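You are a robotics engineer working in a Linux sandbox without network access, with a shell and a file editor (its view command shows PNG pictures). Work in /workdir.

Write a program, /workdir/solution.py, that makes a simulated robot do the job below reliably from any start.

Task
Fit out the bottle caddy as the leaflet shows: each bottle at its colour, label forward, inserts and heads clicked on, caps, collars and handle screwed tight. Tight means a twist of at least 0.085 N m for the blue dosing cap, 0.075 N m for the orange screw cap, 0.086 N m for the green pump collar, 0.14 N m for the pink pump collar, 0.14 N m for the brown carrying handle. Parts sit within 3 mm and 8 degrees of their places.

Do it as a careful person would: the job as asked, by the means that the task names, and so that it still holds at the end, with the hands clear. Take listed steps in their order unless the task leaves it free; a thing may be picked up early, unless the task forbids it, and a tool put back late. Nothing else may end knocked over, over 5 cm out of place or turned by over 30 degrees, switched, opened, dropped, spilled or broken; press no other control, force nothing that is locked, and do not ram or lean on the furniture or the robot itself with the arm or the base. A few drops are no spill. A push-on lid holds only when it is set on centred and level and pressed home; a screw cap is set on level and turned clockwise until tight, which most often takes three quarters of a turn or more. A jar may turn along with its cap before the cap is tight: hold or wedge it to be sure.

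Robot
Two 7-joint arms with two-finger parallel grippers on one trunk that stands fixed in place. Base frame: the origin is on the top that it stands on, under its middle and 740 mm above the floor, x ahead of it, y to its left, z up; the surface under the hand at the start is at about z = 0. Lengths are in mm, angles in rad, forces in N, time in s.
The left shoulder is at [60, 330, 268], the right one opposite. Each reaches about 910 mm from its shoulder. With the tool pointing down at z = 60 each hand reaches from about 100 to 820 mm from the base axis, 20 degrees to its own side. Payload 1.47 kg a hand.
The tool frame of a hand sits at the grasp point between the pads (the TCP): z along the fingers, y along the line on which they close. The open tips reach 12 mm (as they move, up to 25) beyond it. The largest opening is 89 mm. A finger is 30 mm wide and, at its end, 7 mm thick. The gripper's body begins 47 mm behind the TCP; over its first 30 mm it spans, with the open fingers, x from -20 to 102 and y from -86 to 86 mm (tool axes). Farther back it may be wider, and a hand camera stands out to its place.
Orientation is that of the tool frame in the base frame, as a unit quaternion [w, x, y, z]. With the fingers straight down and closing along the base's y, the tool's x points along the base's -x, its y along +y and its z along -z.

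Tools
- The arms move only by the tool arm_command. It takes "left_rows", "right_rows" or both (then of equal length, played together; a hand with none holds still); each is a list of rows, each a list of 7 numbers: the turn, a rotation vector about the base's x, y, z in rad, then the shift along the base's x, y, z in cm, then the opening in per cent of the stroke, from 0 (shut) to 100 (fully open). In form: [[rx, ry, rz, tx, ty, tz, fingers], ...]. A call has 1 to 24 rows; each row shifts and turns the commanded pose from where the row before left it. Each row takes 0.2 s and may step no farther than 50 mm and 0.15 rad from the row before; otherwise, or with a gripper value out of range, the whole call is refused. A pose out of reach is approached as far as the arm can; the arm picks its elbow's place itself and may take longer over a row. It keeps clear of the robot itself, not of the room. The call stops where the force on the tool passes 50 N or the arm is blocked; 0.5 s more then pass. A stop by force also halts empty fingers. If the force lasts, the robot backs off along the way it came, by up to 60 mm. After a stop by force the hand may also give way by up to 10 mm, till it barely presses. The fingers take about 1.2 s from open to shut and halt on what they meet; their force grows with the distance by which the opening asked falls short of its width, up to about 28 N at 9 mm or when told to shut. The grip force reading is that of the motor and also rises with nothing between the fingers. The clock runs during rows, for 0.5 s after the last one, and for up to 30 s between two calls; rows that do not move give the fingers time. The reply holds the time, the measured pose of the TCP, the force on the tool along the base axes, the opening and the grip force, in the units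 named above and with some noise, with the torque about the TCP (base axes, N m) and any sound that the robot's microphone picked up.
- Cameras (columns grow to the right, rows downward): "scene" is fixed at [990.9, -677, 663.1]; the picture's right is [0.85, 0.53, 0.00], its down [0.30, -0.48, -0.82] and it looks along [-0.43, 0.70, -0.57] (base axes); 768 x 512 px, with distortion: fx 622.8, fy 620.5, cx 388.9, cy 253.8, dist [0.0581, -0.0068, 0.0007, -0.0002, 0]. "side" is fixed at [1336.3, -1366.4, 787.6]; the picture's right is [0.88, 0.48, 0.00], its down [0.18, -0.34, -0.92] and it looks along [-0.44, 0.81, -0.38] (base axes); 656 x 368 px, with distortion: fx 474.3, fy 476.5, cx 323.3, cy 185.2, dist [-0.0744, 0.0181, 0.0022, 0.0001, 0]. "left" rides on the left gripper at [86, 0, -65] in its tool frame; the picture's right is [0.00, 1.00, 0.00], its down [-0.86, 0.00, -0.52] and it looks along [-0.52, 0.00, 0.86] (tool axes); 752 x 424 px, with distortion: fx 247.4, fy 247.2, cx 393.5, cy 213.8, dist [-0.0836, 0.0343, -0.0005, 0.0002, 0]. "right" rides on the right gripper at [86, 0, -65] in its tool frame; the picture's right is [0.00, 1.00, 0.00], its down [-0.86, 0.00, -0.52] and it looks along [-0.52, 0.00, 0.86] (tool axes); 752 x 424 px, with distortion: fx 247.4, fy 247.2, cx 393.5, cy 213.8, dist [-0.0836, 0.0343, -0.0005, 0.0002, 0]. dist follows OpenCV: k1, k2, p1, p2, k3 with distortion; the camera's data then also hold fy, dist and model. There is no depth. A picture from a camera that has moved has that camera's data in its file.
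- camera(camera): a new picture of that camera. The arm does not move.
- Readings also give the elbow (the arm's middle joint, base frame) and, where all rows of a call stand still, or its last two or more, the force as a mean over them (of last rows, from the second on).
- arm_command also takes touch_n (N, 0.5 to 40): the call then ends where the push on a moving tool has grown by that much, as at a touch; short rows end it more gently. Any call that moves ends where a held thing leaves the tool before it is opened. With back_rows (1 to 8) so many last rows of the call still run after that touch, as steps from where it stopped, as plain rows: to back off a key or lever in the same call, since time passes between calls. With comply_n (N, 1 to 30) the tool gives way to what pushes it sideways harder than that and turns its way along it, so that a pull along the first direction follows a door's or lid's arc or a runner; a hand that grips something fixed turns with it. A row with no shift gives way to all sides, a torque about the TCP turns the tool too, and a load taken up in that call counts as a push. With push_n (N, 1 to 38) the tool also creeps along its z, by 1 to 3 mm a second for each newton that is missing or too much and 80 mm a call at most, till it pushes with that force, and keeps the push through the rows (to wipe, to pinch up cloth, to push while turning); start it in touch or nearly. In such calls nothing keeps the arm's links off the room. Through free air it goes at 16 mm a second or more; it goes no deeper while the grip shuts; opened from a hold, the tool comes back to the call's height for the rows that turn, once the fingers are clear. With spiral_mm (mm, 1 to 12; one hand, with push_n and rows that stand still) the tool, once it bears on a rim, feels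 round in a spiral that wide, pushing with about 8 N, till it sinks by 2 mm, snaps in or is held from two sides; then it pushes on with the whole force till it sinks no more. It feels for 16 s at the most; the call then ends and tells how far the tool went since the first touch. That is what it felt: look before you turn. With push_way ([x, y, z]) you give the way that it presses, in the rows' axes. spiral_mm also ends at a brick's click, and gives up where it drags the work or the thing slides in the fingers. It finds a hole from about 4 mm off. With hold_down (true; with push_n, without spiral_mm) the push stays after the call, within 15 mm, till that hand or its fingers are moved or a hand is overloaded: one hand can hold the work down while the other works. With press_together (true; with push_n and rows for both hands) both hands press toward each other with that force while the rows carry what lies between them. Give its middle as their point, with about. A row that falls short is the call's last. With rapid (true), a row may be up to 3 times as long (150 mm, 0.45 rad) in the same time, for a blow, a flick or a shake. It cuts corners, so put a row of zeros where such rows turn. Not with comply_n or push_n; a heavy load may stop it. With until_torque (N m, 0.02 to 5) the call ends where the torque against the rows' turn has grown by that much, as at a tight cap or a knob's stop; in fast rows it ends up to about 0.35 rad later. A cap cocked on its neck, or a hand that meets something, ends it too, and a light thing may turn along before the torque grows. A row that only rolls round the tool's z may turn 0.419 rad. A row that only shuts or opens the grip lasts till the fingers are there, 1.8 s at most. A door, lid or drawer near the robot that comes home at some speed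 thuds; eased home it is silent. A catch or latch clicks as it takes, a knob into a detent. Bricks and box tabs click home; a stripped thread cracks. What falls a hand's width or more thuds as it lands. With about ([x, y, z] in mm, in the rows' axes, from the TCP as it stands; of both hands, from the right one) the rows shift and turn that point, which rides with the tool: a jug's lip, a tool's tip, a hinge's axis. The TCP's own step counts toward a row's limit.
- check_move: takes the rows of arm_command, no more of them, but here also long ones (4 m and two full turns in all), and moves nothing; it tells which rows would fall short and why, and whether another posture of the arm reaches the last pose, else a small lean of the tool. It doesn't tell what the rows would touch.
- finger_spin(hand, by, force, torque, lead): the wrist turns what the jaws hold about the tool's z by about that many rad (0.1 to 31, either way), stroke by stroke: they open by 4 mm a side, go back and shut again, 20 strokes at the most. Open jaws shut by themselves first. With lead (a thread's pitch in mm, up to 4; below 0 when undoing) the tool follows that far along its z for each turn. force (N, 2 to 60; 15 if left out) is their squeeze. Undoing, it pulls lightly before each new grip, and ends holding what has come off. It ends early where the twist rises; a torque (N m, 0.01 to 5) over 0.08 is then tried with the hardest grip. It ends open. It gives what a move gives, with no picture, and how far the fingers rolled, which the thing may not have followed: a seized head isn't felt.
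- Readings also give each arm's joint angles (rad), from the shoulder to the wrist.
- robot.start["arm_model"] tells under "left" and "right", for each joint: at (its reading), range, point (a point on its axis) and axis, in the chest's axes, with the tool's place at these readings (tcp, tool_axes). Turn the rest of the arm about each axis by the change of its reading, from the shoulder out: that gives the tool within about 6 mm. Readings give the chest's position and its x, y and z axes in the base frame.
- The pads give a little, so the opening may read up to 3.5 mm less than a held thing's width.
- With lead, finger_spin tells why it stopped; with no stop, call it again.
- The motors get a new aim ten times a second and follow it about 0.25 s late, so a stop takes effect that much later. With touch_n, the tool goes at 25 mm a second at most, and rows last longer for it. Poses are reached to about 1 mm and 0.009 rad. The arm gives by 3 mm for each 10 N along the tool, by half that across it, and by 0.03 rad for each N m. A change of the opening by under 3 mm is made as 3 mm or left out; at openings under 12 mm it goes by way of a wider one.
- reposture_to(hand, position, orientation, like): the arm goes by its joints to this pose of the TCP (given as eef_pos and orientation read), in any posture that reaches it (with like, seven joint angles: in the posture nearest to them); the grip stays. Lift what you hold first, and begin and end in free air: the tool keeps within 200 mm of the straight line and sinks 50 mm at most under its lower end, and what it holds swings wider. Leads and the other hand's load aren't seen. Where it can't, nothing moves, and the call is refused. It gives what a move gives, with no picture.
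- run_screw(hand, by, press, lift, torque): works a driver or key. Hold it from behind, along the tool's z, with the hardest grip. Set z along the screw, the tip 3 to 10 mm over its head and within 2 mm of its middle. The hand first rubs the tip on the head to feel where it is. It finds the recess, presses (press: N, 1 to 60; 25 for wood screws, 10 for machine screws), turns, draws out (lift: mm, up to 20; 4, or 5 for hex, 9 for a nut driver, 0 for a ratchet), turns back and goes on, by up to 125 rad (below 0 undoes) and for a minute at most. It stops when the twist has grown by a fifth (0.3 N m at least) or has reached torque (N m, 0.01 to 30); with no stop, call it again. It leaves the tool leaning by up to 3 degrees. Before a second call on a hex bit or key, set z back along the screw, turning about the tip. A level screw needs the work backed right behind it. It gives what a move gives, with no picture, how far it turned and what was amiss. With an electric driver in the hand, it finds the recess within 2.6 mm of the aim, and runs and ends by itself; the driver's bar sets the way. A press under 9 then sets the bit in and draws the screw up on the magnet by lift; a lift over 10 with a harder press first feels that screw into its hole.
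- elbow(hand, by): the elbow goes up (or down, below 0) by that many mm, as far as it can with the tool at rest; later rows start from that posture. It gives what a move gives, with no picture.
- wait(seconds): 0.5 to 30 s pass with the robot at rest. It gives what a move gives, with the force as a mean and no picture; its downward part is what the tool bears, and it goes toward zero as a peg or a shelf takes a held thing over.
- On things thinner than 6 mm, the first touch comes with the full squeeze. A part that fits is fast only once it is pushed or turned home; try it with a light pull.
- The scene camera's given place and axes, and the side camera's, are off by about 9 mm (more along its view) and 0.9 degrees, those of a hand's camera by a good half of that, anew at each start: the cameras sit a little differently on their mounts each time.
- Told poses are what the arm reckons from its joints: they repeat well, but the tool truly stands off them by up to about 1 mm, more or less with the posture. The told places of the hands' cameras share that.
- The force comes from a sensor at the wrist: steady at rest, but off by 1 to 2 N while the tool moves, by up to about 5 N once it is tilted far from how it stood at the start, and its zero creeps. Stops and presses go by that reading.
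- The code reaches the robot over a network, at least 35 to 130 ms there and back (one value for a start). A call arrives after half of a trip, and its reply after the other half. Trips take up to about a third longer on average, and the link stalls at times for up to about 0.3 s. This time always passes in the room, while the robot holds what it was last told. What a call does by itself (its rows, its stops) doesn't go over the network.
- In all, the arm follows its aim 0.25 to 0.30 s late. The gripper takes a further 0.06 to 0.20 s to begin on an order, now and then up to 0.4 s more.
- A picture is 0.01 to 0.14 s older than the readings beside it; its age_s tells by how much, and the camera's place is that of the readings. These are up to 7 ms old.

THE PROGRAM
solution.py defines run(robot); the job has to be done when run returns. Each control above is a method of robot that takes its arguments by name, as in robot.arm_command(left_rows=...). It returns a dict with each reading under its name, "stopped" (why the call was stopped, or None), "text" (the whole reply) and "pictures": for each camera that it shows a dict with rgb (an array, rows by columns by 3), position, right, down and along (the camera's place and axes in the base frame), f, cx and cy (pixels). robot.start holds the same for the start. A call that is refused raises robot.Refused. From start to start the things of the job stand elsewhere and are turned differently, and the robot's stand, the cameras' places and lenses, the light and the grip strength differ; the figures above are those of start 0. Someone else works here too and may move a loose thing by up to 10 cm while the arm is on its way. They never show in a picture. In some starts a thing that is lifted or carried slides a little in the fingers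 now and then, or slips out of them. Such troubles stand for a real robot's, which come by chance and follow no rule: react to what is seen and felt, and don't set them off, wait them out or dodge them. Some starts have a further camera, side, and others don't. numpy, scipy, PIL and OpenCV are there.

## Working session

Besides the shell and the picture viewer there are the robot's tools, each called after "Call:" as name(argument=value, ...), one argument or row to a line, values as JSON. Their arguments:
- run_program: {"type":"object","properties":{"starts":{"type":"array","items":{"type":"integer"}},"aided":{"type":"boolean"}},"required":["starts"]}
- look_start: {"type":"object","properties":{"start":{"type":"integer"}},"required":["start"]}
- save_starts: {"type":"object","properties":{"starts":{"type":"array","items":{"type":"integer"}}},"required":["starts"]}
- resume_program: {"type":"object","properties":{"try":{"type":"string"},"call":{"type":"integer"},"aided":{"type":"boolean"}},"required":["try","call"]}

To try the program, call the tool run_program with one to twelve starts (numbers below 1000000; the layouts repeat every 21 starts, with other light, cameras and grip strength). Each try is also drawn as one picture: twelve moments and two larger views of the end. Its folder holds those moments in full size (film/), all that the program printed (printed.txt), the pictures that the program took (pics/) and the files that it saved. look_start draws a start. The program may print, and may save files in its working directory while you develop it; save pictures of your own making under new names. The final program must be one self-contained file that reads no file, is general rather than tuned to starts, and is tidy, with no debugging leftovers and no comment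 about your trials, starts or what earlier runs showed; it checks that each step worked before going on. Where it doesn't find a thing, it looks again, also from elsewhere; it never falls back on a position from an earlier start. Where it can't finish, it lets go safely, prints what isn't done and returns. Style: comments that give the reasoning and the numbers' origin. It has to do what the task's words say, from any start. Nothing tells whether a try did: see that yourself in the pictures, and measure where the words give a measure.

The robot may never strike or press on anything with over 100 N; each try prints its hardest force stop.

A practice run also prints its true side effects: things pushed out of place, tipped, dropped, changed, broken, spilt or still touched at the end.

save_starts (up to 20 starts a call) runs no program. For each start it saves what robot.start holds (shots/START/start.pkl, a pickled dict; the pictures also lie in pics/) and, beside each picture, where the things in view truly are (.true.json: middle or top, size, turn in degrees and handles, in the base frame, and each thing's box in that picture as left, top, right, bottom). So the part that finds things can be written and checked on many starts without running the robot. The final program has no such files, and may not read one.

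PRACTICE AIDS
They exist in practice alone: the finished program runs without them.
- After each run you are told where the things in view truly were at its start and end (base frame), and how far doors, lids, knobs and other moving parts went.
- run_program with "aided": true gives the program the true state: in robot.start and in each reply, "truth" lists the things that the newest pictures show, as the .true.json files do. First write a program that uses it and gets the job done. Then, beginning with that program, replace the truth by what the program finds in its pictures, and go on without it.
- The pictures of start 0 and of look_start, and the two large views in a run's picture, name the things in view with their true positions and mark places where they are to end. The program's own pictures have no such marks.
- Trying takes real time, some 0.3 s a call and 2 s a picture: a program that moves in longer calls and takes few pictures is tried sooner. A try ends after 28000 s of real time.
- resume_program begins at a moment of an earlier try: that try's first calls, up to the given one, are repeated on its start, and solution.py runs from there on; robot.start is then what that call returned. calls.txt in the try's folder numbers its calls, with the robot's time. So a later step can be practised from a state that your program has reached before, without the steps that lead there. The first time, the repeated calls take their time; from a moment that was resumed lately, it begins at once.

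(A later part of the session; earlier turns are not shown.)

```bash
cd /workdir; cat dev/src/20_vision.py dev/src/22_search.py dev/src/24_calibrate.py dev/src/26_parts.py
```

```text
# ---------------------------------------------------------------------------------------------
# Seeing
# ---------------------------------------------------------------------------------------------

# Hue (degrees, with half width) and the saturation at which each colour family sets in.
HUES = {BLUE: (215, 25, 0.12), GREEN: (128, 26, 0.14), PINK: (341, 24, 0.12), WARM: (28, 20, 0.2)}
FOUND = 0.3    # agreement from which a fit counts; right fits give 0.4 to 0.8, empty places under 0.2


def families(colours):
    """For white-balanced colours, how well (0 to 1) each fits each family, along a new last axis."""
    hsv = cv2.cvtColor(np.ascontiguousarray(colours, np.float32).reshape(-1, 1, 3), cv2.COLOR_RGB2HSV)
    hue, saturation, value = np.moveaxis(hsv.reshape(colours.shape), -1, 0)
    fits = [smoothstep(-np.abs((hue - middle + 180) % 360 - 180), -width - 4, -width + 4)
            * smoothstep(saturation, least, least + 0.1) for middle, width, least in HUES.values()]
    plain = smoothstep(-saturation, -0.35, -0.2)
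    return np.stack(fits + [plain * smoothstep(value, 0.25, 0.4), plain, np.ones_like(hue)], axis=-1)


class View:
    """A hand camera's picture, with the tool's pose when it was taken."""

    def __init__(self, picture, hand, tool):
        self.hand, self.tool, self.rgb = hand, tool, picture["rgb"]
        self.focal = np.array([picture["f"], picture["fy"]])
        self.centre = np.array([picture["cx"], picture["cy"]])
        self.lens = picture["dist"]
        self.gripper = Thing("gripper", gripper_shape(round(hand.opening)), tool)
        self.load = hand.load and Thing("load", hand.load.shape, tool @ hand.hold)

    @property
    def pose(self):
        return self.tool @ self.hand.mount

    def project(self, points):
        """Pixels of the points, and whether each lies within the picture."""
        x, y, z = np.moveaxis(self.pose.inverse()(points), -1, 0)
        ahead = z > 0.45 * np.hypot(x, y)      # farther out the lens model folds back
        x, y = x / np.where(ahead, z, 1e3), y / np.where(ahead, z, 1e3)
        k1, k2, p1, p2, k3 = self.lens
        r2 = x * x + y * y
        radial = 1 + r2 * (k1 + r2 * (k2 + r2 * k3))
        pixels = np.stack([x * radial + 2 * p1 * x * y + p2 * (r2 + 2 * x * x),
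                           y * radial + 2 * p2 * x * y + p1 * (r2 + 2 * y * y)], axis=-1) * self.focal + self.centre
        size = np.array(self.rgb.shape[1::-1])
        return pixels, ahead & (pixels > 2).all(axis=-1) & (pixels < size - 3).all(axis=-1)

    def colours(self, pixels):
        channels = [ndimage.map_coordinates(self.rgb[..., k], [pixels[..., 1], pixels[..., 0]], np.float32, 1, "nearest")
                    for k in range(3)]
        return np.stack(channels, axis=-1) * (self.hand.balance / 255)

    def families(self):
        """Each pixel's fit to the families, for searching: white means lighter than its surroundings
        here, and grey the board's dark grey."""
        fits = families(self.rgb * (self.hand.balance / 255).astype(np.float32))
        value = self.rgb.min(axis=2)
        fits[..., WHITE] *= smoothstep(value / (cv2.medianBlur(value, 61) + 1.0), 1.08, 1.3)
        fits[..., GREY] *= 1 - value / np.percentile(value, 80)
        fits[..., PRINT] = smoothstep(cv2.morphologyEx(cv2.blur(value, (3, 3)), cv2.MORPH_GRADIENT, np.ones((5, 5))), 8, 20)
        return fits

    def unhidden(self):
        """Which pixels the gripper leaves free."""
        mask = np.ones(self.rgb.shape[:2], np.uint8)
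        for piece in self.gripper.shape.pieces:
            pixels, seen = self.project(self.tool(piece.edges[:, :3]))
            if seen.any():
                cv2.fillConvexPoly(mask, cv2.convexHull(pixels[seen].astype(np.int32)), 0)
        return cv2.erode(mask, np.ones((9, 9), np.uint8))

    def cast(self, points, things):
        """Depth and colour of what is met first on the way to each point: thing, gripper or load."""
        eye = self.pose.p
        rays = (points - eye) / np.linalg.norm(points - eye, axis=1, keepdims=True)
        depth, colour = np.full(len(points), np.inf), np.full(len(points), -1)
        for thing in {self.gripper, self.load, *things} - {None}:
            reach, shade = thing.shape.cast(thing.pose.inverse()(eye), rays @ thing.pose.R)
            depth, colour = np.minimum(depth, reach), np.where(reach < depth, shade, colour)
        return depth, colour

    def profiles(self, points, along, across, reach):
        """Colours across edges, every half pixel; with the offsets in pixels and the pixels per mm."""
        pixels = self.project(points)[0]
        normal = (self.project(points + 0.1 * along)[0] - pixels) @ [[0, 1], [-1, 0]]
        normal /= np.linalg.norm(normal, axis=1, keepdims=True) + 1e-12
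        scale = ((self.project(points + 0.1 * across)[0] - pixels) * normal).sum(axis=1) * 10
        normal, scale = normal * np.sign(scale)[:, None], np.abs(scale)
        steps = 2 * int(np.clip(reach * np.median(scale), 2, 25)) + 4
        offsets = np.arange(-steps, steps + 1) / 2
        return self.colours(pixels[:, None] + offsets[:, None] * normal[:, None]), offsets[4:-4], scale


def best_edges(colours, gate, offsets, spread):
    """For each profile the offset of the best edge, near ones preferred, and its clarity (0 to 1).
    The lens blurs light, not the stored values, so edges are placed with the gamma undone."""
    step, rise = (np.linalg.norm(values[:, 6:-2] - values[:, 2:-6], axis=2) for values in (colours, colours ** 2.2))
    step /= 0.5 + np.linalg.norm(colours[:, 4:-4], axis=2)
    peaks = np.zeros(rise.shape)
    peaks[:, 1:-1] = gate[:, 1:-1] * (rise[:, 1:-1] >= rise[:, :-2]) * (rise[:, 1:-1] > rise[:, 2:])
    merit = peaks * np.sqrt(step) * np.exp(-0.5 * (offsets / spread[:, None]) ** 2)
    rows, best = np.arange(len(rise)), np.clip(merit.argmax(axis=1), 1, len(offsets) - 2)
    before, peak, after = (rise[rows, best + k] for k in (-1, 0, 1))
    fine = np.clip(0.25 * (after - before) / np.maximum(2 * peak - before - after, 1e-6), -0.25, 0.25)
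    return offsets[best] + fine, peaks[rows, best] * smoothstep(step[rows, best], 0.03, 0.12)


class Edges:
    """A thing's edges as one view should show them, and how far off (mm) the picture has them."""

    def __init__(self, view, thing, others, reach):
        pose, table = thing.pose, thing.shape.edges
        sight = table[:, :3] - pose.inverse()(view.pose.p)
        faces = table[:, 6:9], table[:, 9:12]
        front = [(normal * sight).sum(axis=1) < 0 for normal in faces]
        outline = front[0] != front[1]
        keep = outline | (front[0] & ((faces[0] * faces[1]).sum(axis=1) < 0.5))    # or a sharp crease
        keep[keep] = view.project(pose(table[keep, :3]))[1]
        table, sight, outline = table[keep], sight[keep], outline[keep]
        across = np.cross(table[:, 3:6], sight)
        seen_length = table[:, 12] * np.linalg.norm(across, axis=1) / np.linalg.norm(sight, axis=1)
        across /= np.linalg.norm(across, axis=1, keepdims=True) + 1e-12
        across *= np.where((across * (table[:, 6:9] + table[:, 9:12])).sum(axis=1) < 0, -1, 1)[:, None]
        points, across, colour = pose(table[:, :3]), across @ pose.R.T, table[:, 13].astype(int)
        # An edge counts where nothing hides it and its inner side shows its own colour.
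        depth, shade = (values.reshape(3, -1) for values in view.cast(
            np.vstack([points + gap * across for gap in (0.2, -0.3, 1.2)]), [thing, *others]))
        distance = np.linalg.norm(sight, axis=1)
        keep = (depth[0] > distance - 1.2) & (shade[1] == colour) & (depth[2] > distance - 8)
        self.points, self.across, self.local = points[keep], across[keep], table[keep]
        self.offset = self.clarity = self.weight = self.error = np.zeros(0)
        if not keep.any():
            return
        colour, outline, beyond = colour[keep], outline[keep], shade[2, keep]
        colours, offsets, scale = view.profiles(self.points, self.local[:, 3:6] @ pose.R.T, self.across, reach)
        own = np.take_along_axis(families(colours), colour[:, None, None], axis=2)[..., 0]
        # Inside an edge the colour must be the piece's own. Outside it should be another, unless the
        # thing goes on there; an opening must be darker than its rim.
        distinct = outline & (beyond != colour) & (colour != HOLE)
        gate = own[:, :-8] * np.where((distinct & (colour < WHITE))[:, None], 1 - 0.85 * own[:, 8:], 1.0)
        gate *= np.where((colour == HOLE)[:, None], (colours[:, 6:-2] - colours[:, 2:-6]).sum(axis=2) > 0, 1.0)
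        found, self.clarity = best_edges(colours, gate, offsets, np.maximum(0.7 * reach * scale, 1.2))
        self.offset = found / scale
        self.error = np.hypot(0.35 / scale, 0.15)     # a third of a pixel, and the model's own error
        self.weight = seen_length[keep] * np.where(distinct | (colour == HOLE), 1.0, 0.25)
        self.outline, self.distinct = outline, distinct

    def weights(self, reach):
        """Least-squares weights. Neighbours share their errors, so 25 mm of edge count as one
        measurement and a whole view as 12 at most; offsets beyond the reach are outliers."""
        share = self.weight * self.clarity / max(25.0, self.weight.sum() / 12)
        return share / self.error ** 2 / (1 + (self.offset / np.maximum(0.6 * reach, 1.5 * self.error)) ** 2) ** 2


def slopes(points, across, about):
    """How a shift and a turn about a point move edge points across their edges."""
    return np.hstack([across, np.cross(points - about, across)])


def fit(thing, views, others, leeway, reaches=(8, 6, 4, 3, 2, 1.5, 1), axes=np.eye(3), pivot=None):
    """Moves the thing so that its edges meet those in the views. leeway is how far it may be off:
    three shifts and three turns along the given axes, about a pivot in it (else its middle).
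    Returns its agreement with the views."""
    frame = np.kron(np.eye(2), axes)
    prior = frame @ np.diag(1 / np.square(leeway)) @ frame.T
    start, pivot = thing.pose, thing.shape.middle if pivot is None else pivot
    for reach in reaches:
        moved = np.r_[thing.pose(pivot) - start(pivot), rotvec(thing.pose.R @ start.R.T)]
        matrix, pull = prior.copy(), -prior @ moved
        for view in views:
            edges = Edges(view, thing, others, reach)
            J = slopes(edges.points, edges.across, thing.pose(pivot))
            weighted = J.T * edges.weights(reach)
            matrix, pull = matrix + weighted @ J, pull + weighted @ edges.offset
        change = np.linalg.solve(matrix, pull)
        thing.pose = thing.pose.turned(change[3:], thing.pose(pivot)).shifted(change[:3])
    return agreement(thing, views, others)


def agreement(thing, views, others):
    """The share of the thing's visible edges that the pictures show within about a millimetre.
    For a thing that is hardly in view it stays at FOUND: that is neither proof nor disproof."""
    found, expected = 16 * FOUND, 16.0
    for view in views:
        edges = Edges(view, thing, others, 1.5)
        weight = edges.weight / edges.error
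        found += (weight * edges.clarity * np.exp(-0.5 * edges.offset ** 2 / (0.5 + edges.error ** 2))).sum()
        expected += weight.sum()
    return found / expected
class Evidence:
    """For each cell of a box, how far the views agree that a colour family shows in its direction.

    Inside a thing all views agree, around it only some, so its shape stands out."""

    CELL = 4.0

    def __init__(self, views, low, high):
        self.low = np.array(low, float)
        self.size = np.ceil((np.array(high) - self.low) / self.CELL).astype(int)
        self.fits = np.zeros((PRINT + 1, *self.size), np.float32)
        total = np.full(self.size, 0.15, np.float32)     # what few or far views show counts less
        layer = np.indices((*self.size[:2], 1)).reshape(3, -1).T * self.CELL + self.low
        for view in views:
            fits, free = view.families(), view.unhidden()
            for k in range(self.size[2]):
                points = layer + k * self.CELL * Z
                pixels, seen = view.project(points)
                columns, rows = np.where(seen[:, None], pixels + 0.5, 0).astype(int).T
                weight = seen * free[rows, columns] / (0.5 + ((points - view.pose.p) ** 2).sum(axis=1) / 300 ** 2)
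                self.fits[..., k] += (fits[rows, columns].T * weight).reshape(-1, *self.size[:2])
                total[..., k] += weight.reshape(self.size[:2])
        self.fits /= total
        self.fits **= 2

    def cells(self, points):
        return np.clip(np.rint((points - self.low) / self.CELL).astype(int), 0, self.size - 1)

    def explain(self, thing):
        """Wipes out what a thing that has been found accounts for."""
        cells = self.cells(thing.pose(thing.shape.lattice(3, margin=5)))
        self.fits[:GREY, cells[:, 0], cells[:, 1], cells[:, 2]] = 0

    def rectangle(self, shape, colour, foot, yaws):
        """The pose of a box that stands at a known height: where the level of its top has the
        colour just inside its border and not just outside."""
        plan = self.fits[colour, :, :, self.cells(Z * (foot + shape.pieces[0].corners[:, 2].max() - 2))[2]]
        span = math.ceil(shape.radius / self.CELL) + 3
        grid = (np.indices((2 * span + 1, 2 * span + 1, 1)).reshape(3, -1).T - [span, span, 0]) * self.CELL
        found = []
        for yaw in yaws:
            outside = (np.abs(grid @ turn(Z * yaw)) - shape.high)[:, :2].max(axis=1)
            kernel = (-outside * np.exp(-(outside / 7) ** 2)).reshape(2 * span + 1, -1).astype(np.float32)
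            scores = cv2.filter2D(plan, -1, kernel, borderType=cv2.BORDER_REPLICATE)
            cell = np.unravel_index(scores.argmax(), scores.shape)
            found.append((scores.max(), yaw, *(np.array(cell) * self.CELL + self.low[:2])))
        _, yaw, x, y = max(found)
        return Pose(turn(Z * yaw), [x, y, foot])

    def leaflets(self, limit):
        """Likely poses of the leaflet, with its foot behind that x: lines along its border, none outside."""
        def border(gap):
            return np.array([(gap, y, 2) for y in np.linspace(-210, 210, 25)] + [
                (-up / math.sqrt(3), side * (210 + gap), up + 2) for side in (-1, 1) for up in np.linspace(0, 120, 13)])

        origins = np.array(list(itertools.product(np.arange(220, limit, 4), np.arange(-200, 200, 4), [0])))
        found = []
        for yaw in np.arange(-0.3, 0.3, 0.015):
            on, outside = (self.fits[PRINT][tuple(self.cells(origins[:, None] + border(gap) @ turn(Z * yaw).T).T)]
                           for gap in (0, 12))
            scores = (np.sqrt(on) - np.sqrt(outside)).mean(axis=0)
            found.append((scores.max(), yaw, scores.argmax()))
        return [Pose(turn(Z * yaw), origins[best]) for _, yaw, best in sorted(found)[-4:]]

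    def candidates(self, shape, attitudes, board, raised, count):
        """The best distinct poses of a shape that rests on the board or the table, or is raised
        above them by so much at the most."""
        inside, around = shape.lattice(2), shape.lattice(3, margin=9)
        around = around[shape.distance(around) > 4]
        inside, around = (points[np.random.default_rng(0).permutation(len(points))[:200]] for points in (inside, around))
        colours = np.array([piece.colour for piece in shape.solids])[
            np.argmin([piece.distance(inside) for piece in shape.solids], axis=0)]
        main = np.bincount(colours).argmax()
        anchor = inside[np.argmin(shape.distance(inside) + 1e3 * (colours != main))]
        seeds = np.argwhere(self.fits[main] > 0.12) * self.CELL + self.low
        lowest_floor, highest_floor = (BOARD_TOP * board.covers(seeds, way * shape.radius) for way in (-1, 1))
        found = []
        for R in attitudes:
            lowest = (shape.corners @ R.T)[:, 2].min()
            origins = seeds - R @ anchor
            origins = origins[(origins[:, 2] + lowest > lowest_floor - 2.5) & (origins[:, 2] + lowest < highest_floor + raised + 2.5)]
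            if len(origins):
                above = around[(around @ R.T)[:, 2] > lowest + 2]
                a, b = (np.moveaxis(self.cells(origins[:, None] + points @ R.T), -1, 0) for points in (inside, above))
                scores = self.fits[colours, a[0], a[1], a[2]].mean(axis=1) - self.fits[main, b[0], b[1], b[2]].mean(axis=1)
                for _ in range(3):
                    best = origins[scores.argmax()]
                    found.append((scores.max(), Pose(R, best)))
                    scores[np.linalg.norm(origins - best, axis=1) < 25] = -1
        chosen, ends = [], [shape.middle * 0, shape.middle * 2]
        for score, pose in sorted(found, key=lambda pair: -pair[0]):
            if len(chosen) < count and all(np.abs(pose(ends) - other(ends)).max() > 4 + 0.2 * shape.height for _, other in chosen):
                chosen.append((score, pose))
        return chosen
# Straight stretches of the open fingers' outline as a hand camera sees it, in the tool frame:
# (x, y beyond the pad's face, z from the tip) of both ends, and a direction away from the finger.
FINGER_OUTLINE = np.array([[[-15, 0.25, -36], [-15, 0.25, -4], [0, -1, 0]],
                           [[-11, 0, 0], [11, 0, 0], [0, -1, 0]],
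                           [[15, 2.5, 0], [15, 5.5, 0], [0, 0, 1]],
                           [[15, 7.7, -2], [15, 7.7, -9], [0, 1, 0]],
                           [[15, 8.55, -15], [15, 8.55, -34], [0, 1, 0]]], float)


class Fingers:
    """The fingers' outline in a hand's pictures. The brightest value of each pixel over several
    views leaves the black fingers on a light ground."""

    def __init__(self, views):
        self.view = copy.copy(views[0])
        self.view.rgb, self.view.tool = np.max([view.rgb for view in views], axis=0), Pose()
        shares = np.linspace(0, 1, 6)[:, None]
        rows = np.array([[a + share * (b - a) + [0, STROKE / 2, tip_reach(STROKE)], unit(b - a), away]
                         for a, b, away in FINGER_OUTLINE for share in shares])
        self.points, self.along, self.away = np.moveaxis(np.vstack([rows, rows * [1, -1, 1]]), 1, 0)

    @property
    def across(self):
        across = np.cross(self.along, self.points - self.view.pose.p)
        return across * (np.sign((across * self.away).sum(axis=1)) / np.linalg.norm(across, axis=1))[:, None]

    def rough_shift(self):
        """The shift of the camera, within 15 mm, that lays the outline best on the picture."""
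        shifts = (np.indices((21, 21, 21)).reshape(3, -1).T - 10) * 1.5
        outside, inside = (self.view.colours(self.view.project(self.points + way * self.across - shifts[:, None])[0]).sum(axis=2)
                           for way in (1, -1))
        return shifts[((outside - inside) / (outside + inside + 0.1)).mean(axis=1).argmax()]

    def measure(self, reach):
        """Offsets (mm) of the outline in the picture, and their weights."""
        colours, offsets, scale = self.view.profiles(self.points, self.along, self.across, reach)
        dark_inside = smoothstep(-colours[:, :-8].mean(axis=2), -0.45, -0.3)
        found, clarity = best_edges(colours, dark_inside, offsets, reach * scale)
        return found / scale, clarity / 6 / 0.1 ** 2 / (1 + (found / scale / (0.4 * reach)) ** 2) ** 2


def balance_white(hand, views):
    """Most of what a camera sees of the table and the board is grey."""
    ground = np.indices((20, 40, 1)).reshape(3, -1).T * 20.0 + [300, -400, 4]
    hand.balance = np.ones(3)
    colours = np.vstack([view.colours(pixels[seen]) for view in views for pixels, seen in [view.project(ground)]])
    hand.balance = np.median(colours.mean(axis=1, keepdims=True) / (colours + 1e-3), axis=0)


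def calibrate(views, things, reaches):
    """Fits the cameras' mounts to the fingers, and together with them the things, which lie flat
    at known heights. A mount is told to within about 6 mm and half a degree."""
    hands = list({view.hand.name: view.hand for view in views}.values())
    fingers = [Fingers([view for view in views if view.hand is hand]) for hand in hands]
    for hand, outline in zip(hands, fingers):
        if hand.mount is NOMINAL_MOUNT:
            hand.mount = NOMINAL_MOUNT.shifted(outline.rough_shift())
    for reach in reaches:
        prior = 1 / np.square([*[6, 6, 6, 0.008, 0.008, 0.008] * len(hands), *[30, 30, 1e-3, 1e-5, 1e-5, 0.3] * len(things)])
        matrix, pull = np.diag(prior), np.zeros(len(prior))

        def add(J, weights, offsets, *blocks):
            columns = np.concatenate([np.arange(6) + 6 * k for k in blocks])
            matrix[np.ix_(columns, columns)] += J.T * weights @ J
            pull[columns] += J.T * weights @ offsets

        for h, (hand, outline) in enumerate(zip(hands, fingers)):
            told = np.r_[NOMINAL_MOUNT.p - hand.mount.p, rotvec(NOMINAL_MOUNT.R @ hand.mount.R.T)]
            pull[6 * h:6 * h + 6] += prior[:6] * told
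            offsets, weights = outline.measure(min(reach, 2))
            add(-slopes(outline.points, outline.across, hand.mount.p), weights, offsets, h)
            for view, (t, thing) in itertools.product(views, enumerate(things)):
                if view.hand is hand:
                    edges = Edges(view, thing, [other for other in things if other is not thing], reach)
                    J = np.hstack([-slopes(view.tool.inverse()(edges.points), edges.across @ view.tool.R, hand.mount.p),
                                   slopes(edges.points, edges.across, thing.middle)])
                    add(J, edges.weights(reach), edges.offset, h, len(hands) + t)
        changes = np.linalg.solve(matrix, pull).reshape(-1, 6)
        for hand, change in zip(hands, changes):
            hand.mount = hand.mount.turned(change[3:]).shifted(change[:3])
        for thing, change in zip(things, changes[len(hands):]):
            thing.pose = thing.pose.turned(change[3:], thing.middle).shifted(change[:3])
# For each kind of part: how high on it the finger tips go in a grip from above, and the stretch of
# it that is gripped from the side. Then three heights of its foot over the board, which follow from
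# the parts' sizes: where it would catch on its seat's rim, below which it has entered, and home.
Kind = collections.namedtuple("Kind", "tips waist rim entered home")
KINDS = {"bottle": Kind(52, (40, 70), CADDY_TOP, 30, POCKET_FLOOR),
         "insert": Kind(11.5, (0, 10), 108, 104, 100),
         "cap": Kind(8, (2, 27), 110, 104, 95.3),
         "pump": Kind(91.5, (88, 90), 44, 39, 20.5),
         "collar": Kind(3, (1, 17), 110.5, 105.5, 95),
         "head": Kind(3, (1, 17), 130.5, 127, 122),
         "handle": Kind(128, (70, 110), STUD_TOP, 47.8, 37)}
# The twists (N m) that the task calls tight.
TIGHT = {"blue cap": 0.085, "orange cap": 0.075, "green collar": 0.086, "pink collar": 0.14, "brown handle": 0.14}


class Part(Thing):
    """A loose part. lying lists the tilts at which it may rest, in degrees."""

    def __init__(self, name, shape, colour, lying):
        super().__init__(name, shape)
        self.kind, self.colour, self.lying = name.split()[-1], colour, lying
        self.sizes = KINDS[self.kind]
        self.has_front = self.kind in ("bottle", "head")
        self.lift = {"pump": 150, "bottle": 130, "handle": 110}.get(self.kind, 70)     # from its seat to clear air
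        self.last_place = None      # where it was last seen or held

    def refit(self, views, others, standing=True, reaches=(6, 4, 3, 2, 1.5, 1)):
        """Fits it from where it is thought to be, and returns its agreement. What is nearly upright
        on a broad foot stands flat; pumps and the handle may lean in their holders."""
        flat_foot = standing and self.kind not in ("pump", "handle") and self.pose.tilt < 0.14
        if flat_foot:
            self.pose = self.pose.turned(rotvec(swing(self.pose.axis, Z)), self.middle)
        lean = 0.002 if flat_foot else 0.1
        return fit(self, views, others, [5, 5, 1.5 if standing else 4, lean, lean, 0.2 if self.has_front else 0.002], reaches)

    def attitudes(self, tilt):
        """Its attitudes at one tilt, so closely spaced that no point is over 4 mm from one of them."""
        if tilt == 0:
            return [turn(Z * roll) for roll in (np.arange(0, PI / 2, PI / 12) if self.kind == "bottle" else [0.0])]
        headings = np.linspace(0, 2 * PI, math.ceil(PI * self.shape.radius / 4), endpoint=False)
        return [turn(Z * side) @ turn(Y * math.radians(tilt)) for side in headings]

    def search(self, evidence, views, board, others, guesses=()):
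        """Fits the guesses and the best candidates to the pictures, keeps the best of them and
        tells how well that fits."""
        candidates = [candidate for tilt in (0, *self.lying) for candidate in
                      evidence.candidates(self.shape, self.attitudes(tilt), board, 6 if self.kind == "pump" else 0, 3)]
        best = max((score for score, _ in candidates), default=0)
        results = [(0.0, self.pose)]
        for self.pose in [*guesses, *(pose for score, pose in candidates if score > 0.75 * best)]:
            near = best_views(views, self.middle, 8)
            fit(self, near, others, [6, 6, 3, 0.2, 0.2, 0.2], (8, 6, 4, 3))
            self.find_front(near, others)
            results.append((fit(self, near, others, [3, 3, 3, 0.2, 0.2, 0.2], (3, 2, 1.5, 1)), self.pose))
        score, self.pose = max(results, key=lambda result: result[0])
        return score

    def find_front(self, views, others):
        """Turns a bottle or a head about its axis so that its label or nozzle lies on what is
        white in the pictures. Returns by how much that beats the best turn of 45 degrees or more."""
        if not self.has_front:
            return 1.0
        mark = self.shape.pieces[-1].corners
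        mark = mark.mean(axis=0) + 0.6 * (mark - mark.mean(axis=0))
        angles = np.linspace(-PI, PI, 4 if self.kind == "bottle" else 48, endpoint=False)
        start, scores = self.pose, []
        for angle in angles:
            self.pose = start.spun(angle)
            points, seen = self.pose(mark), [0.15] * 3     # a face that no view shows may be the one
            for view in views:
                pixels, inside = view.project(points)
                inside &= view.cast(points, [self, *others])[1] == WHITE
                seen += list(families(view.colours(pixels))[inside, WHITE] if inside.any() else [])
            scores.append(np.mean(seen))
        scores = np.array(scores)
        self.pose = start.spun(angles[scores.argmax()])
        return scores.max() - scores[np.abs(wrap(angles - angles[scores.argmax()])) > PI / 4].max()


def best_views(views, point, count):
    """The nearest views that have the point in the picture."""
    seeing = [view for view in views if view.project(point)[1]]
    return sorted(seeing, key=lambda view: norm(view.pose.p - point))[:count]


def make_parts():
    """All parts, the large ones first: each one found is ruled out for those that follow."""
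    small = (30, 60, 90)
    return {part.name: part for part in [
        Part("blue bottle", bottle_shape(BLUE, 25), BLUE, [90]),
        Part("green bottle", bottle_shape(GREEN, 17), GREEN, [90]),
        Part("orange bottle", bottle_shape(WARM, 20), WARM, [90]),
        Part("pink bottle", bottle_shape(PINK, 29), PINK, [90]),
        Part("brown handle", HANDLE, WARM, [85]),
        Part("blue cap", Shape(drum(BLUE, 36.7, 31)), BLUE, [90]),
        Part("orange cap", Shape(drum(WARM, 31.7, 28)), WARM, [90]),
        Part("pink collar", collar_shape(PINK, 40.8), PINK, small),
        Part("green collar", collar_shape(GREEN, 28.8), GREEN, small),
        Part("pink pump", pump_shape(PINK, 29), PINK, [80]),
        Part("green pump", pump_shape(GREEN, 17), GREEN, [85]),
        Part("pink head", head_shape(PINK, 26, 12), PINK, small),
        Part("green head", head_shape(GREEN, 16, 3), GREEN, small),
        Part("blue insert", insert_shape(BLUE, 25, 21, 15.6, 13.5, 10), BLUE, small),
        Part("orange insert", insert_shape(WARM, 20, 18, 11.4, 9, 4), WARM, small)]}
```

```bash
cd /workdir; cat dev/src/30_arm.py dev/src/40_world.py
```

```text
# ---------------------------------------------------------------------------------------------
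# Arms
# ---------------------------------------------------------------------------------------------

STROKE = 88.7            # the opening that reads at 100 per cent
ROW_MM, ROW_RAD = 45.0, 0.14    # just under what a row may step
# Lowest and highest joint angles used. Joint 1: below 0.3 the shoulder's housing swings forward
# to where the leaflet stands. Joint 4: short of a stretched arm. Joint 6: short of the straight
# wrist, where it would flip. Joint 7 ends at 3.05, and there the arm would swing its elbow instead.
SAFE_JOINTS = np.array([[0.3, -1.3, -2.4, 0.4, -2.2, 0.0, -2.9],
                        [2.1, 1.2, 2.4, 3.1, 2.2, 2.8, 2.9]])
SPARE = 0.15             # what plans keep off those bounds, which leaves room for corrections
LEAST_ROOM = 4.0         # the least clearance between the gripper and other things
CRUISE = 205.0           # a height of the TCP at which the tips pass over the standing handle
# The camera's told place and axes (right, down, along) in the tool frame.
NOMINAL_MOUNT = Pose(np.column_stack([Y, unit([-0.856, 0, -0.517]), unit([-0.517, 0, 0.856])]),
                     [86.3, 0, -65.0])


def tip_reach(opening):
    """How far the tips stand beyond the TCP: they swing on 55 mm links, from 12 to 25 mm."""
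    return math.sqrt(55.0 ** 2 - (opening / 2 - 8.9) ** 2) - 30.0


class Link:
    """Passes calls to the robot and keeps the newest readings."""

    def __init__(self, robot):
        self.robot = robot
        self.readings = dict(robot.start)

    def call(self, name, **arguments):
        try:
            reply = getattr(self.robot, name)(**arguments)
        except self.robot.Refused as refusal:
            raise Trouble(f"{name} was refused: {refusal}") from refusal
        self.readings.update(reply)
        return reply


class Kinematics:
    """One arm's joints as told in arm_model, to judge reach and to place the wrist."""

    def __init__(self, start, name):
        model = start["arm_model"][name]
        chest = Pose(np.array(start["chest axes"]).T, start["chest position"])
        self.at = np.array(model["at"])
        self.points = chest(model["point"])
        self.axes = np.array(model["axis"]) @ chest.R.T
        self.axes /= np.linalg.norm(self.axes, axis=1, keepdims=True)
        self.tool = chest @ Pose(turn(rotvec(np.array(model["tool_axes"]).T)), model["tcp"])

    def forward(self, joints):
        """The tool's pose, and each joint's point and axis."""
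        turns = turn(self.axes * (joints - self.at)[:, None])
        chain, points, axes = Pose(), [], []
        for point, axis, R in zip(self.points, self.axes, turns):
            points.append(chain.R @ point + chain.p)
            axes.append(chain.R @ axis)
            chain = chain @ Pose(R, point - R @ point)
        return chain @ self.tool, np.array(points), np.array(axes)

    def solve(self, goal, joints, spare=0.0, free=np.ones(7)):
        """The joints that reach the goal with the least travel, which is how the arm itself
        chooses. None unless they stay within their safe ranges with that much to spare."""
        joints = np.array(joints, float)
        for _ in range(20):
            tool, points, axes = self.forward(joints)
            error = np.r_[(goal.p - tool.p) / 300, rotvec(goal.R @ tool.R.T)]
            if norm(error) < 4e-3:
                return joints if min((joints - SAFE_JOINTS[0]).min(), (SAFE_JOINTS[1] - joints).min()) > spare else None
            jacobian = np.vstack([np.cross(axes, tool.p - points).T / 300, axes.T]) * free
            step = jacobian.T @ np.linalg.solve(jacobian @ jacobian.T + 1e-4 * np.eye(6), error)
            joints += step * min(1.0, 0.4 / max(np.abs(step).max(), 1e-9))
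        return None

    def trace(self, poses, joints, spare=0.0):
        """The joints along a path, as far as it can be followed safely and without a joint whirling."""
        track = [joints]
        for pose in poses:
            joints = self.solve(pose, track[-1], spare)
            if joints is None or np.abs(joints - track[-1]).max() > 0.45:
                break
            track.append(joints)
        return track[1:]


class Hand:
    """One arm with its gripper and camera."""

    def __init__(self, link, name):
        self.link, self.name = link, name
        self.side = 1 if name == "left" else -1
        self.arm = Kinematics(link.robot.start, name)
        self.shoulder = self.arm.points[0]
        self.mount = NOMINAL_MOUNT     # until it is calibrated
        self.balance = np.ones(3)      # the camera's white balance
        self.offset = Pose()           # pose by the camera's data less pose as read
        self.asked = STROKE            # opening last asked for
        self.load, self.hold = None, None    # the part in the fingers, and its pose in the tool frame
        self.hold_less_seen = Pose()   # that pose against what a picture showed right after gripping
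        self.span = 0.0                # what the fingers must open to, to pass the part
        self.parked = False
        self.note_offset(link.robot.start["pictures"][name])
        self.aim = self.pose           # the commanded pose, which rows go on from

    # Readings

    def reading(self, what):
        return np.array(self.link.readings[f"{self.name}_{what}"], float)

    @property
    def read_pose(self):
        w, x, y, z = self.reading("orientation")
        return Pose(Rotation.from_quat([x, y, z, w]).as_matrix(), self.reading("eef_pos"))

    @property
    def pose(self):
        read = self.read_pose
        return Pose(self.offset.R @ read.R, read.p + self.offset.p)

    @property
    def opening(self):
        return float(self.reading("opening"))

    @property
    def force(self):
        return self.reading("force")

    @property
    def joints(self):
        return self.reading("joint angles")

    @property
    def twist(self):
        """The torque with which something resists a clockwise turn, seen from above."""
        return float(self.reading("torque")[2])

    def note_offset(self, picture):
        """Readings and camera data differ by a steady half millimetre; the camera's frame is used."""
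        axes = np.column_stack([picture["right"], picture["down"], picture["along"]])
        tool = Pose(turn(rotvec(axes)), picture["position"]) @ NOMINAL_MOUNT.inverse()
        read = self.read_pose
        self.offset = Pose(tool.R @ read.R.T, tool.p - read.p)
        return tool

    def look(self):
        self.rest(1)     # a picture may be 0.14 s old, and the arm comes to rest late
        picture = self.link.call("camera", camera=self.name)["pictures"][self.name]
        return View(picture, self, self.note_offset(picture))

    # Paths

    def roll(self, pose):
        """The camera's side, measured from straight away from the shoulder: about joint 7's angle."""
        upright = swing(pose.axis, -Z) @ pose.R
        return wrap(heading(upright[:, 0]) - heading(pose.p - self.shoulder))

    def line(self, start, goal, step=ROW_MM, start_roll=None):
        """Poses from start to goal, rolling the way that stays within the wrist's range."""
        first = self.roll(start)
        if start_roll is not None:
            first = start_roll + wrap(first - start_roll)
        last = self.roll(goal)
        if abs(wrap(last - first)) < 0.3:
            last = first + wrap(last - first)
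        leans = [rotvec(swing(-Z, pose.axis)) for pose in (start, goal)]
        count = max(1, math.ceil(norm(goal.p - start.p) / step),
                    math.ceil(angle_between(start.R[:, 0], goal.R[:, 0]) / ROW_RAD))
        while True:
            poses = []
            for share in np.arange(1, count + 1) / count:
                p = start.p + share * (goal.p - start.p)
                side = first + share * (last - first) + heading(p - self.shoulder)
                poses.append(Pose(turn(leans[0] + share * (leans[1] - leans[0])) @ pointing_down(side), p))
            worst = max(norm(rotvec(b.R @ a.R.T)) for a, b in zip([start] + poses, poses))
            if worst <= ROW_RAD + 1e-6:
                return poses
            count = max(count + 1, math.ceil(count * worst / ROW_RAD))

    def path(self, goals, step=ROW_MM):
        poses, roll = [self.aim], self.side * self.joints[6]
        for goal in goals:
            poses += self.line(poses[-1], goal, step, roll)
            roll = self.roll(goal)
        return poses[1:]

    def postures(self, pose):
        """Elbow-up joint angles for a pose, one set for each of a few turns of the shoulder."""
        inward = -self.side * heading(pose.p - self.shoulder)
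        for first in (0.9, 1.2, 0.65, 1.5, 0.5):
            seed = [first, 0.1, inward - first, 1.8, 0.0, 1.1, self.side * self.roll(pose)]
            joints = self.arm.solve(pose, seed, SPARE, free=np.arange(7) > 0)
            if joints is not None:
                yield joints

    def reaches(self, pose, terrain, rise=0.0):
        """Whether the arm can be at the pose, with the forearm (55 mm in radius) clear, and go up
        from there by that much."""
        upward = [pose.shifted(Z * z) for z in np.linspace(0, rise, 2 + int(rise / 40))[1:]]
        for joints in self.postures(pose):
            points = self.arm.forward(joints)[1]
            forearm = np.linspace(points[3], points[5], 8)[:, None] + 55 * np.array([X, -X, Y, -Y, -Z])
            if terrain.rise(forearm.reshape(-1, 3), 10) < 0 and len(self.arm.trace(upward, joints, SPARE)) == len(upward):
                return True
        return False

    def effort(self, pose):
        """Ranks poses: near the shoulder and in the middle of the wrist's range is easiest."""
        return (norm(pose.p - self.shoulder) / 250) ** 2 + (self.roll(pose) / 1.8) ** 2

    def cloud(self):
        """Points all over the gripper and its load, in the tool frame."""
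        points = gripper_points(round(max(self.asked, self.opening)))
        return points if self.load is None else np.vstack([points, self.hold(self.load.shape.points)])

    def route(self, goal, terrain):
        """Poses from above the tool to above the goal: one arch, 20 mm clear of all that is known.
        A load is kept that low so that it cannot fall far; an empty hand passes over everything."""
        poses, cloud = [self.aim, *self.path([goal], 30)], self.cloud()
        heights = np.array([pose.p[2] + max(0.0, terrain.rise(pose(cloud), 20)) for pose in poses])
        if self.load is None and norm(flat(goal.p - self.aim.p)) > 150:
            heights[2:-2] = np.maximum(heights[2:-2], CRUISE)
        heights[1:-1] = ndimage.maximum_filter1d(heights, 3)[1:-1]     # the arm cuts corners by a row
        heights = np.minimum(np.maximum.accumulate(heights), np.maximum.accumulate(heights[::-1])[::-1])
        return [pose.at_height(height) for pose, height in zip(poses, heights)]

    # Motion

    def play(self, poses, **options):
        """Runs through the poses, one a row. Tells whether a touch or twist that was asked for in
        the options has ended the run; anything else that ends it is trouble."""
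        self.parked = False
        for first in range(0, len(poses), 24):
            batch = poses[first:first + 24]
            rows = [[*rotvec(b.R @ a.R.T), *((b.p - a.p) / 10), min(100.0, self.asked / STROKE * 100)]
                    for a, b in zip([self.aim] + batch, batch)]
            reply = self.link.call("arm_command", **options,
                                   **{f"{self.name}_rows": [[float(v) for v in row] for row in rows]})
            problem = reply["stopped"] or ("out of reach" if "out of reach" in reply["text"] else None)
            self.aim = self.pose if problem else batch[-1]
            if self.load is not None and self.opening < 3:
                raise Trouble(f"the {self.load.name} has slipped out of the fingers")
            if problem and not (options and "asked" in problem):
                raise Trouble(f"the {self.name} arm stopped: {problem}")
            if problem:
                return True
        return False

    def move(self, *goals, step=ROW_MM):
        """A move through free air."""
        self.play(self.path(goals, step))
        # The tool sticks within half a millimetre of its aim, either way, so averaging the
        # readings finds the aim again after a stop has left it uncertain.
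        pose, goal = self.pose, self.aim
        short = norm(pose.p - goal.p) > 4 or norm(rotvec(pose.R @ goal.R.T)) > 0.04
        share = 1.0 if short else 0.25
        self.aim = goal.turned(share * rotvec(pose.R @ goal.R.T)).shifted(share * (pose.p - goal.p))
        if short:
            raise Trouble(f"the {self.name} arm fell short of its aim")

    def feel(self, goal, force, step):
        """Goes toward the goal until the push has grown by that force, and tells whether it has.
        The arm stops a row late, and each millimetre more presses with 2 N."""
        return self.play(self.path([goal], step), touch_n=force)

    def approach(self, goal):
        """A move among things, which ends if anything is met."""
        if self.feel(goal, 6, 15):
            raise Trouble(f"the {self.name} hand has met something on its way")

    def rest(self, rows=3):
        self.play([self.aim] * rows)

    def grip(self, opening):
        self.asked = float(np.clip(opening, 0.0, STROKE))
        self.play([self.aim])

    def reposture(self, pose, joints):
        """Goes to the pose by the joints, in the posture nearest to these."""
        told = Pose(self.offset.R.T @ pose.R, pose.p - self.offset.p)
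        x, y, z, w = Rotation.from_matrix(told.R).as_quat().tolist()
        reply = self.link.call("reposture_to", hand=self.name, position=told.p.tolist(),
                               orientation=[w, x, y, z], like=joints.tolist())
        self.aim = self.pose
        if reply["stopped"]:
            raise Trouble(f"the {self.name} arm stopped: {reply['stopped']}")

    def can_follow(self, *goals):
        poses = self.path(goals)
        return len(self.arm.trace(poses, self.joints)) == len(poses)

    def travel(self, goal, terrain, *onward):
        """Up, over and down to the goal, or to as near above it as is clear."""
        route = self.route(goal, terrain)
        if route[0].p[2] > self.aim.p[2] + 1:
            self.move(route[0], step=20)
        for _ in range(4):
            if self.can_follow(*route[1:], *onward):
                return self.move(*route[1:])
            self.reset_elbow(route, onward)
            route = self.route(goal, terrain)
        raise Trouble(f"the {self.name} arm has no safe posture for a move")

    def reset_elbow(self, route, onward):
        """Left to itself the elbow drifts, and on this route a joint would leave its safe range.
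        So the route is traced backward from good postures at its end, and the arm changes to one
        of them on the way. It does so 40 mm higher, since the tool may sink meanwhile."""
        high = self.path([pose.shifted(40 * Z) for pose in route])
        whole = self.path([*high, route[-1], *onward])
        ahead = self.arm.trace(high, self.joints, 0.03)
        back = max((self.arm.trace(whole[::-1], joints, 0.7 * SPARE)[::-1] for joints in self.postures(whole[-1])),
                   key=len, default=[])
        change = max(len(whole) - len(back), np.argmax([pose.p[2] > route[0].p[2] + 39 for pose in high]))
        if change < len(ahead):
            joints = back[change - len(whole)]
        else:       # they do not meet: go on as far as is easy, and take any good posture there
            change = max(0, len(ahead) - 2)
            joints = next(self.postures(high[change]), None)
        if joints is not None:
            self.move(*high[:change + 1])
            self.reposture(self.aim, joints)

    def line_up(self, goal, point):
        """Comes down to the goal until a point of the tool is within 0.3 mm of its place there,
        sideways. The joints stick, so a correction only takes as part of a longer move."""
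        for _ in range(4):
            self.play(self.path([goal.shifted(3 * Z)], 10) + [goal.shifted(z * Z) for z in (3, 2, 1, 0)])
            error = flat(self.pose(point) - goal(point))
            if norm(error) < 0.3:
                break
            self.aim = self.aim.shifted(0.7 * error)

    def rolling(self, about, step, lead, terrain):
        """Up to a call's rows that turn the tool about an upright line and follow a thread's lead,
        as far as the wrist and the things around allow."""
        poses, joints = [], self.joints
        for angle in step * np.arange(1, 25):
            pose = self.aim.turned(Z * angle, about).shifted(Z * lead * angle / (2 * PI))
            joints = self.arm.solve(pose, joints)
            if (joints is None or self.side * joints[6] * np.sign(step) > SAFE_JOINTS[1, 6] - SPARE
                    or terrain.clearance(pose(self.cloud())) < LEAST_ROOM):
                break
            poses.append(pose)
        return poses
# ---------------------------------------------------------------------------------------------
# The table
# ---------------------------------------------------------------------------------------------

# Corners of the space that is searched: all that the hands reach, up to the handle's height.
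SEARCHED = np.array([[190, -540, 2], [740, 540, 170]])


class Terrain:
    """How high the things stand over each spot of the table, to keep clear of them."""

    CELL, LOW, SIZE = 2.0, np.array([-100, -900]), np.array([550, 900])
    MARGINS = (0, 2, 4, 6, 10, 14, 20)

    def __init__(self, board, things):
        self.board = board
        height = np.full(self.SIZE, -100, np.float32)
        for thing in things:
            for piece in thing.shape.solids:
                corners = self.cells(thing.pose(piece.corners))
                rows, columns = np.mgrid[tuple(slice(a, b + 1) for a, b in zip(corners.min(axis=0), corners.max(axis=0)))]
                foot = np.stack([rows, columns, 0 * rows], axis=-1) * self.CELL + [*self.LOW, 0]
                gap = 0.7 - thing.pose.inverse()(foot) @ piece.planes[:, :3].T - piece.planes[:, 3]
                slope = piece.planes[:, :3] @ thing.pose.R[2]
                level = gap / np.where(np.abs(slope) < 1e-6, 1e-6, slope)
                top, bottom = level[..., slope > -1e-6].min(axis=-1), level[..., slope <= -1e-6].max(axis=-1)
                height[rows, columns] = np.maximum(height[rows, columns], np.where(top > bottom, top - 0.7, -100))
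        self.heights = np.array([cv2.dilate(height, cv2.getStructuringElement(cv2.MORPH_ELLIPSE, (margin + 1,) * 2))
                                 for margin in self.MARGINS])

    def cells(self, points):
        return np.clip(np.rint((points[..., :2] - self.LOW) / self.CELL).astype(int), 0, self.SIZE - 1)

    def floor(self, points):
        return BOARD_TOP * self.board.covers(points, 2.0)

    def floor_gap(self, points):
        return (points[:, 2] - self.floor(points)).min()

    def clearance(self, points):
        """How near (up to 20 mm) the points come to any thing on their way straight up or down."""
        rows, columns = self.cells(points).T
        above = (points[:, 2] - self.heights[:, rows, columns]).min(axis=1)
        return min(20.0, np.hypot(self.MARGINS, np.maximum(above, 0)).min())

    def rise(self, points, margin):
        """How far the points must go up to be that far from everything, sideways and upward."""
        rows, columns = self.cells(points).T
        tops = np.maximum(self.heights[np.searchsorted(self.MARGINS, margin), rows, columns], BOARD_TOP)
        return (tops + margin - points[:, 2]).max()

    def free_spots(self, radius):
        """The roomiest places on the board, well inside its border, for a thing of that radius."""
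        room = cv2.distanceTransform((self.heights[0] < 0).astype(np.uint8), cv2.DIST_L2, 5) * self.CELL
        spots = self.board.pose(list(itertools.product(range(-80, 81, 40), range(-320, 321, 40), [BOARD_TOP])))
        room, chosen = room[tuple(self.cells(spots).T)], []
        for k in np.argsort(-room):
            if room[k] > max(radius + 15, 0.6 * room.max()) and all(norm(spots[k] - spot) > 70 for spot in chosen):
                chosen.append(spots[k])
        return chosen[:6]


class World:
    """What is known of the things on the table. A part has no pose while it is held or lost."""

    def __init__(self):
        self.board, self.caddy = Thing("board", BOARD), Thing("caddy", CADDY)
        self.stand, self.leaflet = Thing("stand", STAND), Thing("leaflet", LEAFLET)
        self.parts = make_parts()
        self.fitted = []        # the parts that are home, in the order of their fitting

    def things(self, *but):
        """What stands on the table and may hide a thing or be in the way."""
        return [thing for thing in (self.caddy, self.stand, *self.parts.values())
                if thing.pose is not None and thing not in but]

    def loose(self):
        return [part for part in self.parts.values() if part.pose is not None and part not in self.fitted]

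    def terrain(self, *but):
        if self.leaflet.pose is None:      # nothing is known yet: anything may be anywhere
            return Terrain(None, [Thing("anything", Shape(block(GREY, *SEARCHED.T)), Pose())])
        # The leaflet's sides are faint and found only to within 30 mm.
        leaflets = [Thing("leaflet", LEAFLET, self.leaflet.pose @ Pose(p=[8, y, 0])) for y in (-30, 30)]
        return Terrain(self.board, [*self.things(*but), *leaflets, Thing("peg", PEG, self.board.pose)])

    # Seats

    def stack(self, part):
        """What else has been fitted at the part's pocket, from the bottom up."""
        return [other for other in self.fitted if other.colour == part.colour
                and other is not part and "handle" not in (other.kind, part.kind)]

    def mate(self, part):
        """The thing that the part goes onto or into; a head goes on the pump, not on its collar."""
        depth = {"bottle": 0, "insert": 1, "pump": 1}.get(part.kind, 2)
        return [self.caddy, *self.stack(part)[:depth]][-1]

    def seat(self, part):
        """The part's pose when it is home."""
        seat = self.caddy.pose @ Pose(p=[0, 0 if part.kind == "handle" else POCKETS[part.colour], part.sizes.home])
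        mate = self.mate(part)
        if mate is not self.caddy:
            seat.p[:2] = mate.pose(Z * mate.shape.height)[:2]
        return seat

    def misfit(self, part):
        """How far the part is from home: sideways, upward, leaning and, if that matters, turned."""
        pose = self.seat(part).inverse() @ part.pose
        return norm(pose.p[:2]), pose.p[2], pose.tilt, heading(pose.R[:, 0]) * part.has_front

    def has_entered(self, part):
        """Whether the part is in or on its seat and only has to be turned or pushed home."""
        aside, above, lean, turned = self.misfit(part)
        return (aside < 3.5 and above < part.sizes.entered - part.sizes.home and lean < 0.17
                and (part.kind != "bottle" or abs(turned) < 0.4))

    # Looking again

    def refit_caddy(self, views):
        """Fits the caddy from where it is thought to be; what is on it goes along."""
        before = self.caddy.pose
        if fit(self.caddy, views, self.things(self.caddy), [4, 4, 0.01, 1e-4, 1e-4, 0.03], (6, 4, 3, 2, 1)) < FOUND:
            self.caddy.pose = before
            return False
        for part in self.fitted:
            part.pose = self.caddy.pose @ before.inverse() @ part.pose
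        return True

    def refit_bottle(self, bottle, views):
        """Fits a bottle within its play in the pocket; what is on it goes along."""
        before = bottle.pose.p
        score = fit(bottle, views, self.things(bottle), [1.5, 1.5, 0.01, 1e-4, 1e-4, 0.08], (3, 2, 1.5, 1))
        for part in self.stack(bottle):
            part.pose = part.pose.shifted(bottle.pose.p - before)
        return score

    def refit(self, part, views, standing=True):
        """Fits a part from where it is thought to be, or else marks it as lost."""
        part.last_place = part.middle
        if part.refit(views, self.things(part), standing) < FOUND:
            part.pose = None
            raise Trouble(f"the {part.name} is not where it was")

    def refit_seat(self, part, views):
        if not self.refit_caddy(views):
            raise Trouble("the caddy is not where it was")
        bottle, mate = next(iter(self.stack(part)), None), self.mate(part)
        if bottle and self.refit_bottle(bottle, views) < FOUND:
            raise Trouble(f"the {bottle.name} is not seen in its place")
        if mate not in (self.caddy, bottle):
            fit(mate, views, self.things(mate), [1, 1, 0.01, 1e-4, 1e-4, 1e-4], (2, 1.5, 1, 1))

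    def seems_gone(self, part, views):
        """Whether views that should show the part clearly do not."""
        near = [view for view in best_views(views, part.middle, 4) if norm(view.pose.p - part.middle) < 380]
        return copy.copy(part).refit(near, self.things(part), reaches=(4, 3, 2)) < 0.2

    # Searching

    def read_survey(self, views):
        """Calibrates the cameras and finds everything in pictures of the whole table."""
        for hand in {view.hand for view in views}:
            balance_white(hand, [view for view in views if view.hand is hand])
        calibrate(views, [], (2, 1, 1))
        evidence = Evidence(views, *SEARCHED)
        self.board.pose = evidence.rectangle(BOARD, GREY, 0, np.arange(-0.3, 0.3, 0.01))
        self.search_box(self.caddy, WARM, evidence, views)
        calibrate(views, [self.board, self.caddy], (6, 4, 3, 2, 1, 1))
        if min(agreement(thing, views, self.things(thing)) for thing in (self.board, self.caddy)) <= FOUND:
            raise Trouble("the caddy and its board were not found")
        self.search_box(self.stand, WHITE, evidence, views)
        self.best_of(self.leaflet, evidence.leaflets(self.board.pose.p[0] - 150), views, (8, 5, 3))
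        self.search(self.parts.values(), evidence, views)

    def review(self, views, box, held):
        """Checks the things in the views, and searches the box for those that are lost."""
        evidence = Evidence(views, *box)
        before = self.caddy.pose
        if not self.refit_caddy(views):
            if self.search_box(self.caddy, WARM, evidence, views) <= FOUND:
                self.caddy.pose = before
            for part in self.fitted:
                part.pose = self.caddy.pose @ before.inverse() @ part.pose
        for part in self.loose():
            if self.seems_gone(part, views):
                part.last_place, part.pose = part.middle, None
        self.search(self.lost(held), evidence, views)

    def lost(self, held):
        return [part for part in self.parts.values() if part.pose is None and part not in held]

    def best_of(self, thing, poses, views, reaches):
        """Fits a thing that stands flat from each of the poses, and keeps the best."""
        results = []
        for thing.pose in poses:
            results.append((fit(thing, views, self.things(thing), [8, 8, 0.01, 1e-4, 1e-4, 0.1], reaches), thing.pose))
        score, thing.pose = max(results, key=lambda result: result[0])
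        return score

    def search_box(self, thing, colour, evidence, views):
        pose = evidence.rectangle(thing.shape, colour, BOARD_TOP, np.arange(0, PI, 0.025))
        return self.best_of(thing, [pose, pose.turned(Z * PI)], views, (6, 4, 3, 2, 1))

    def search(self, parts, evidence, views):
        """Looks for the parts in what the known things leave of the evidence."""
        for thing in self.things(*parts):
            evidence.explain(thing)
        for part in parts:
            guesses = [] if part.pose is None else [part.pose]
            if part.kind == "pump":
                guesses.append(self.stand.pose @ Pose(p=STAND_SEATS[part.colour]))
            if part.last_place is not None and norm(flat(part.last_place - self.seat(part).p)) < 30:
                guesses += [self.seat(part).shifted(Z * up) for up in (0, part.sizes.rim - part.sizes.home)]
            part.score = part.search(evidence, views, self.board, self.things(part), guesses)
            if part.score <= FOUND + 0.01:
                part.pose = None
            else:
                part.last_place = part.middle
                evidence.explain(part)
```

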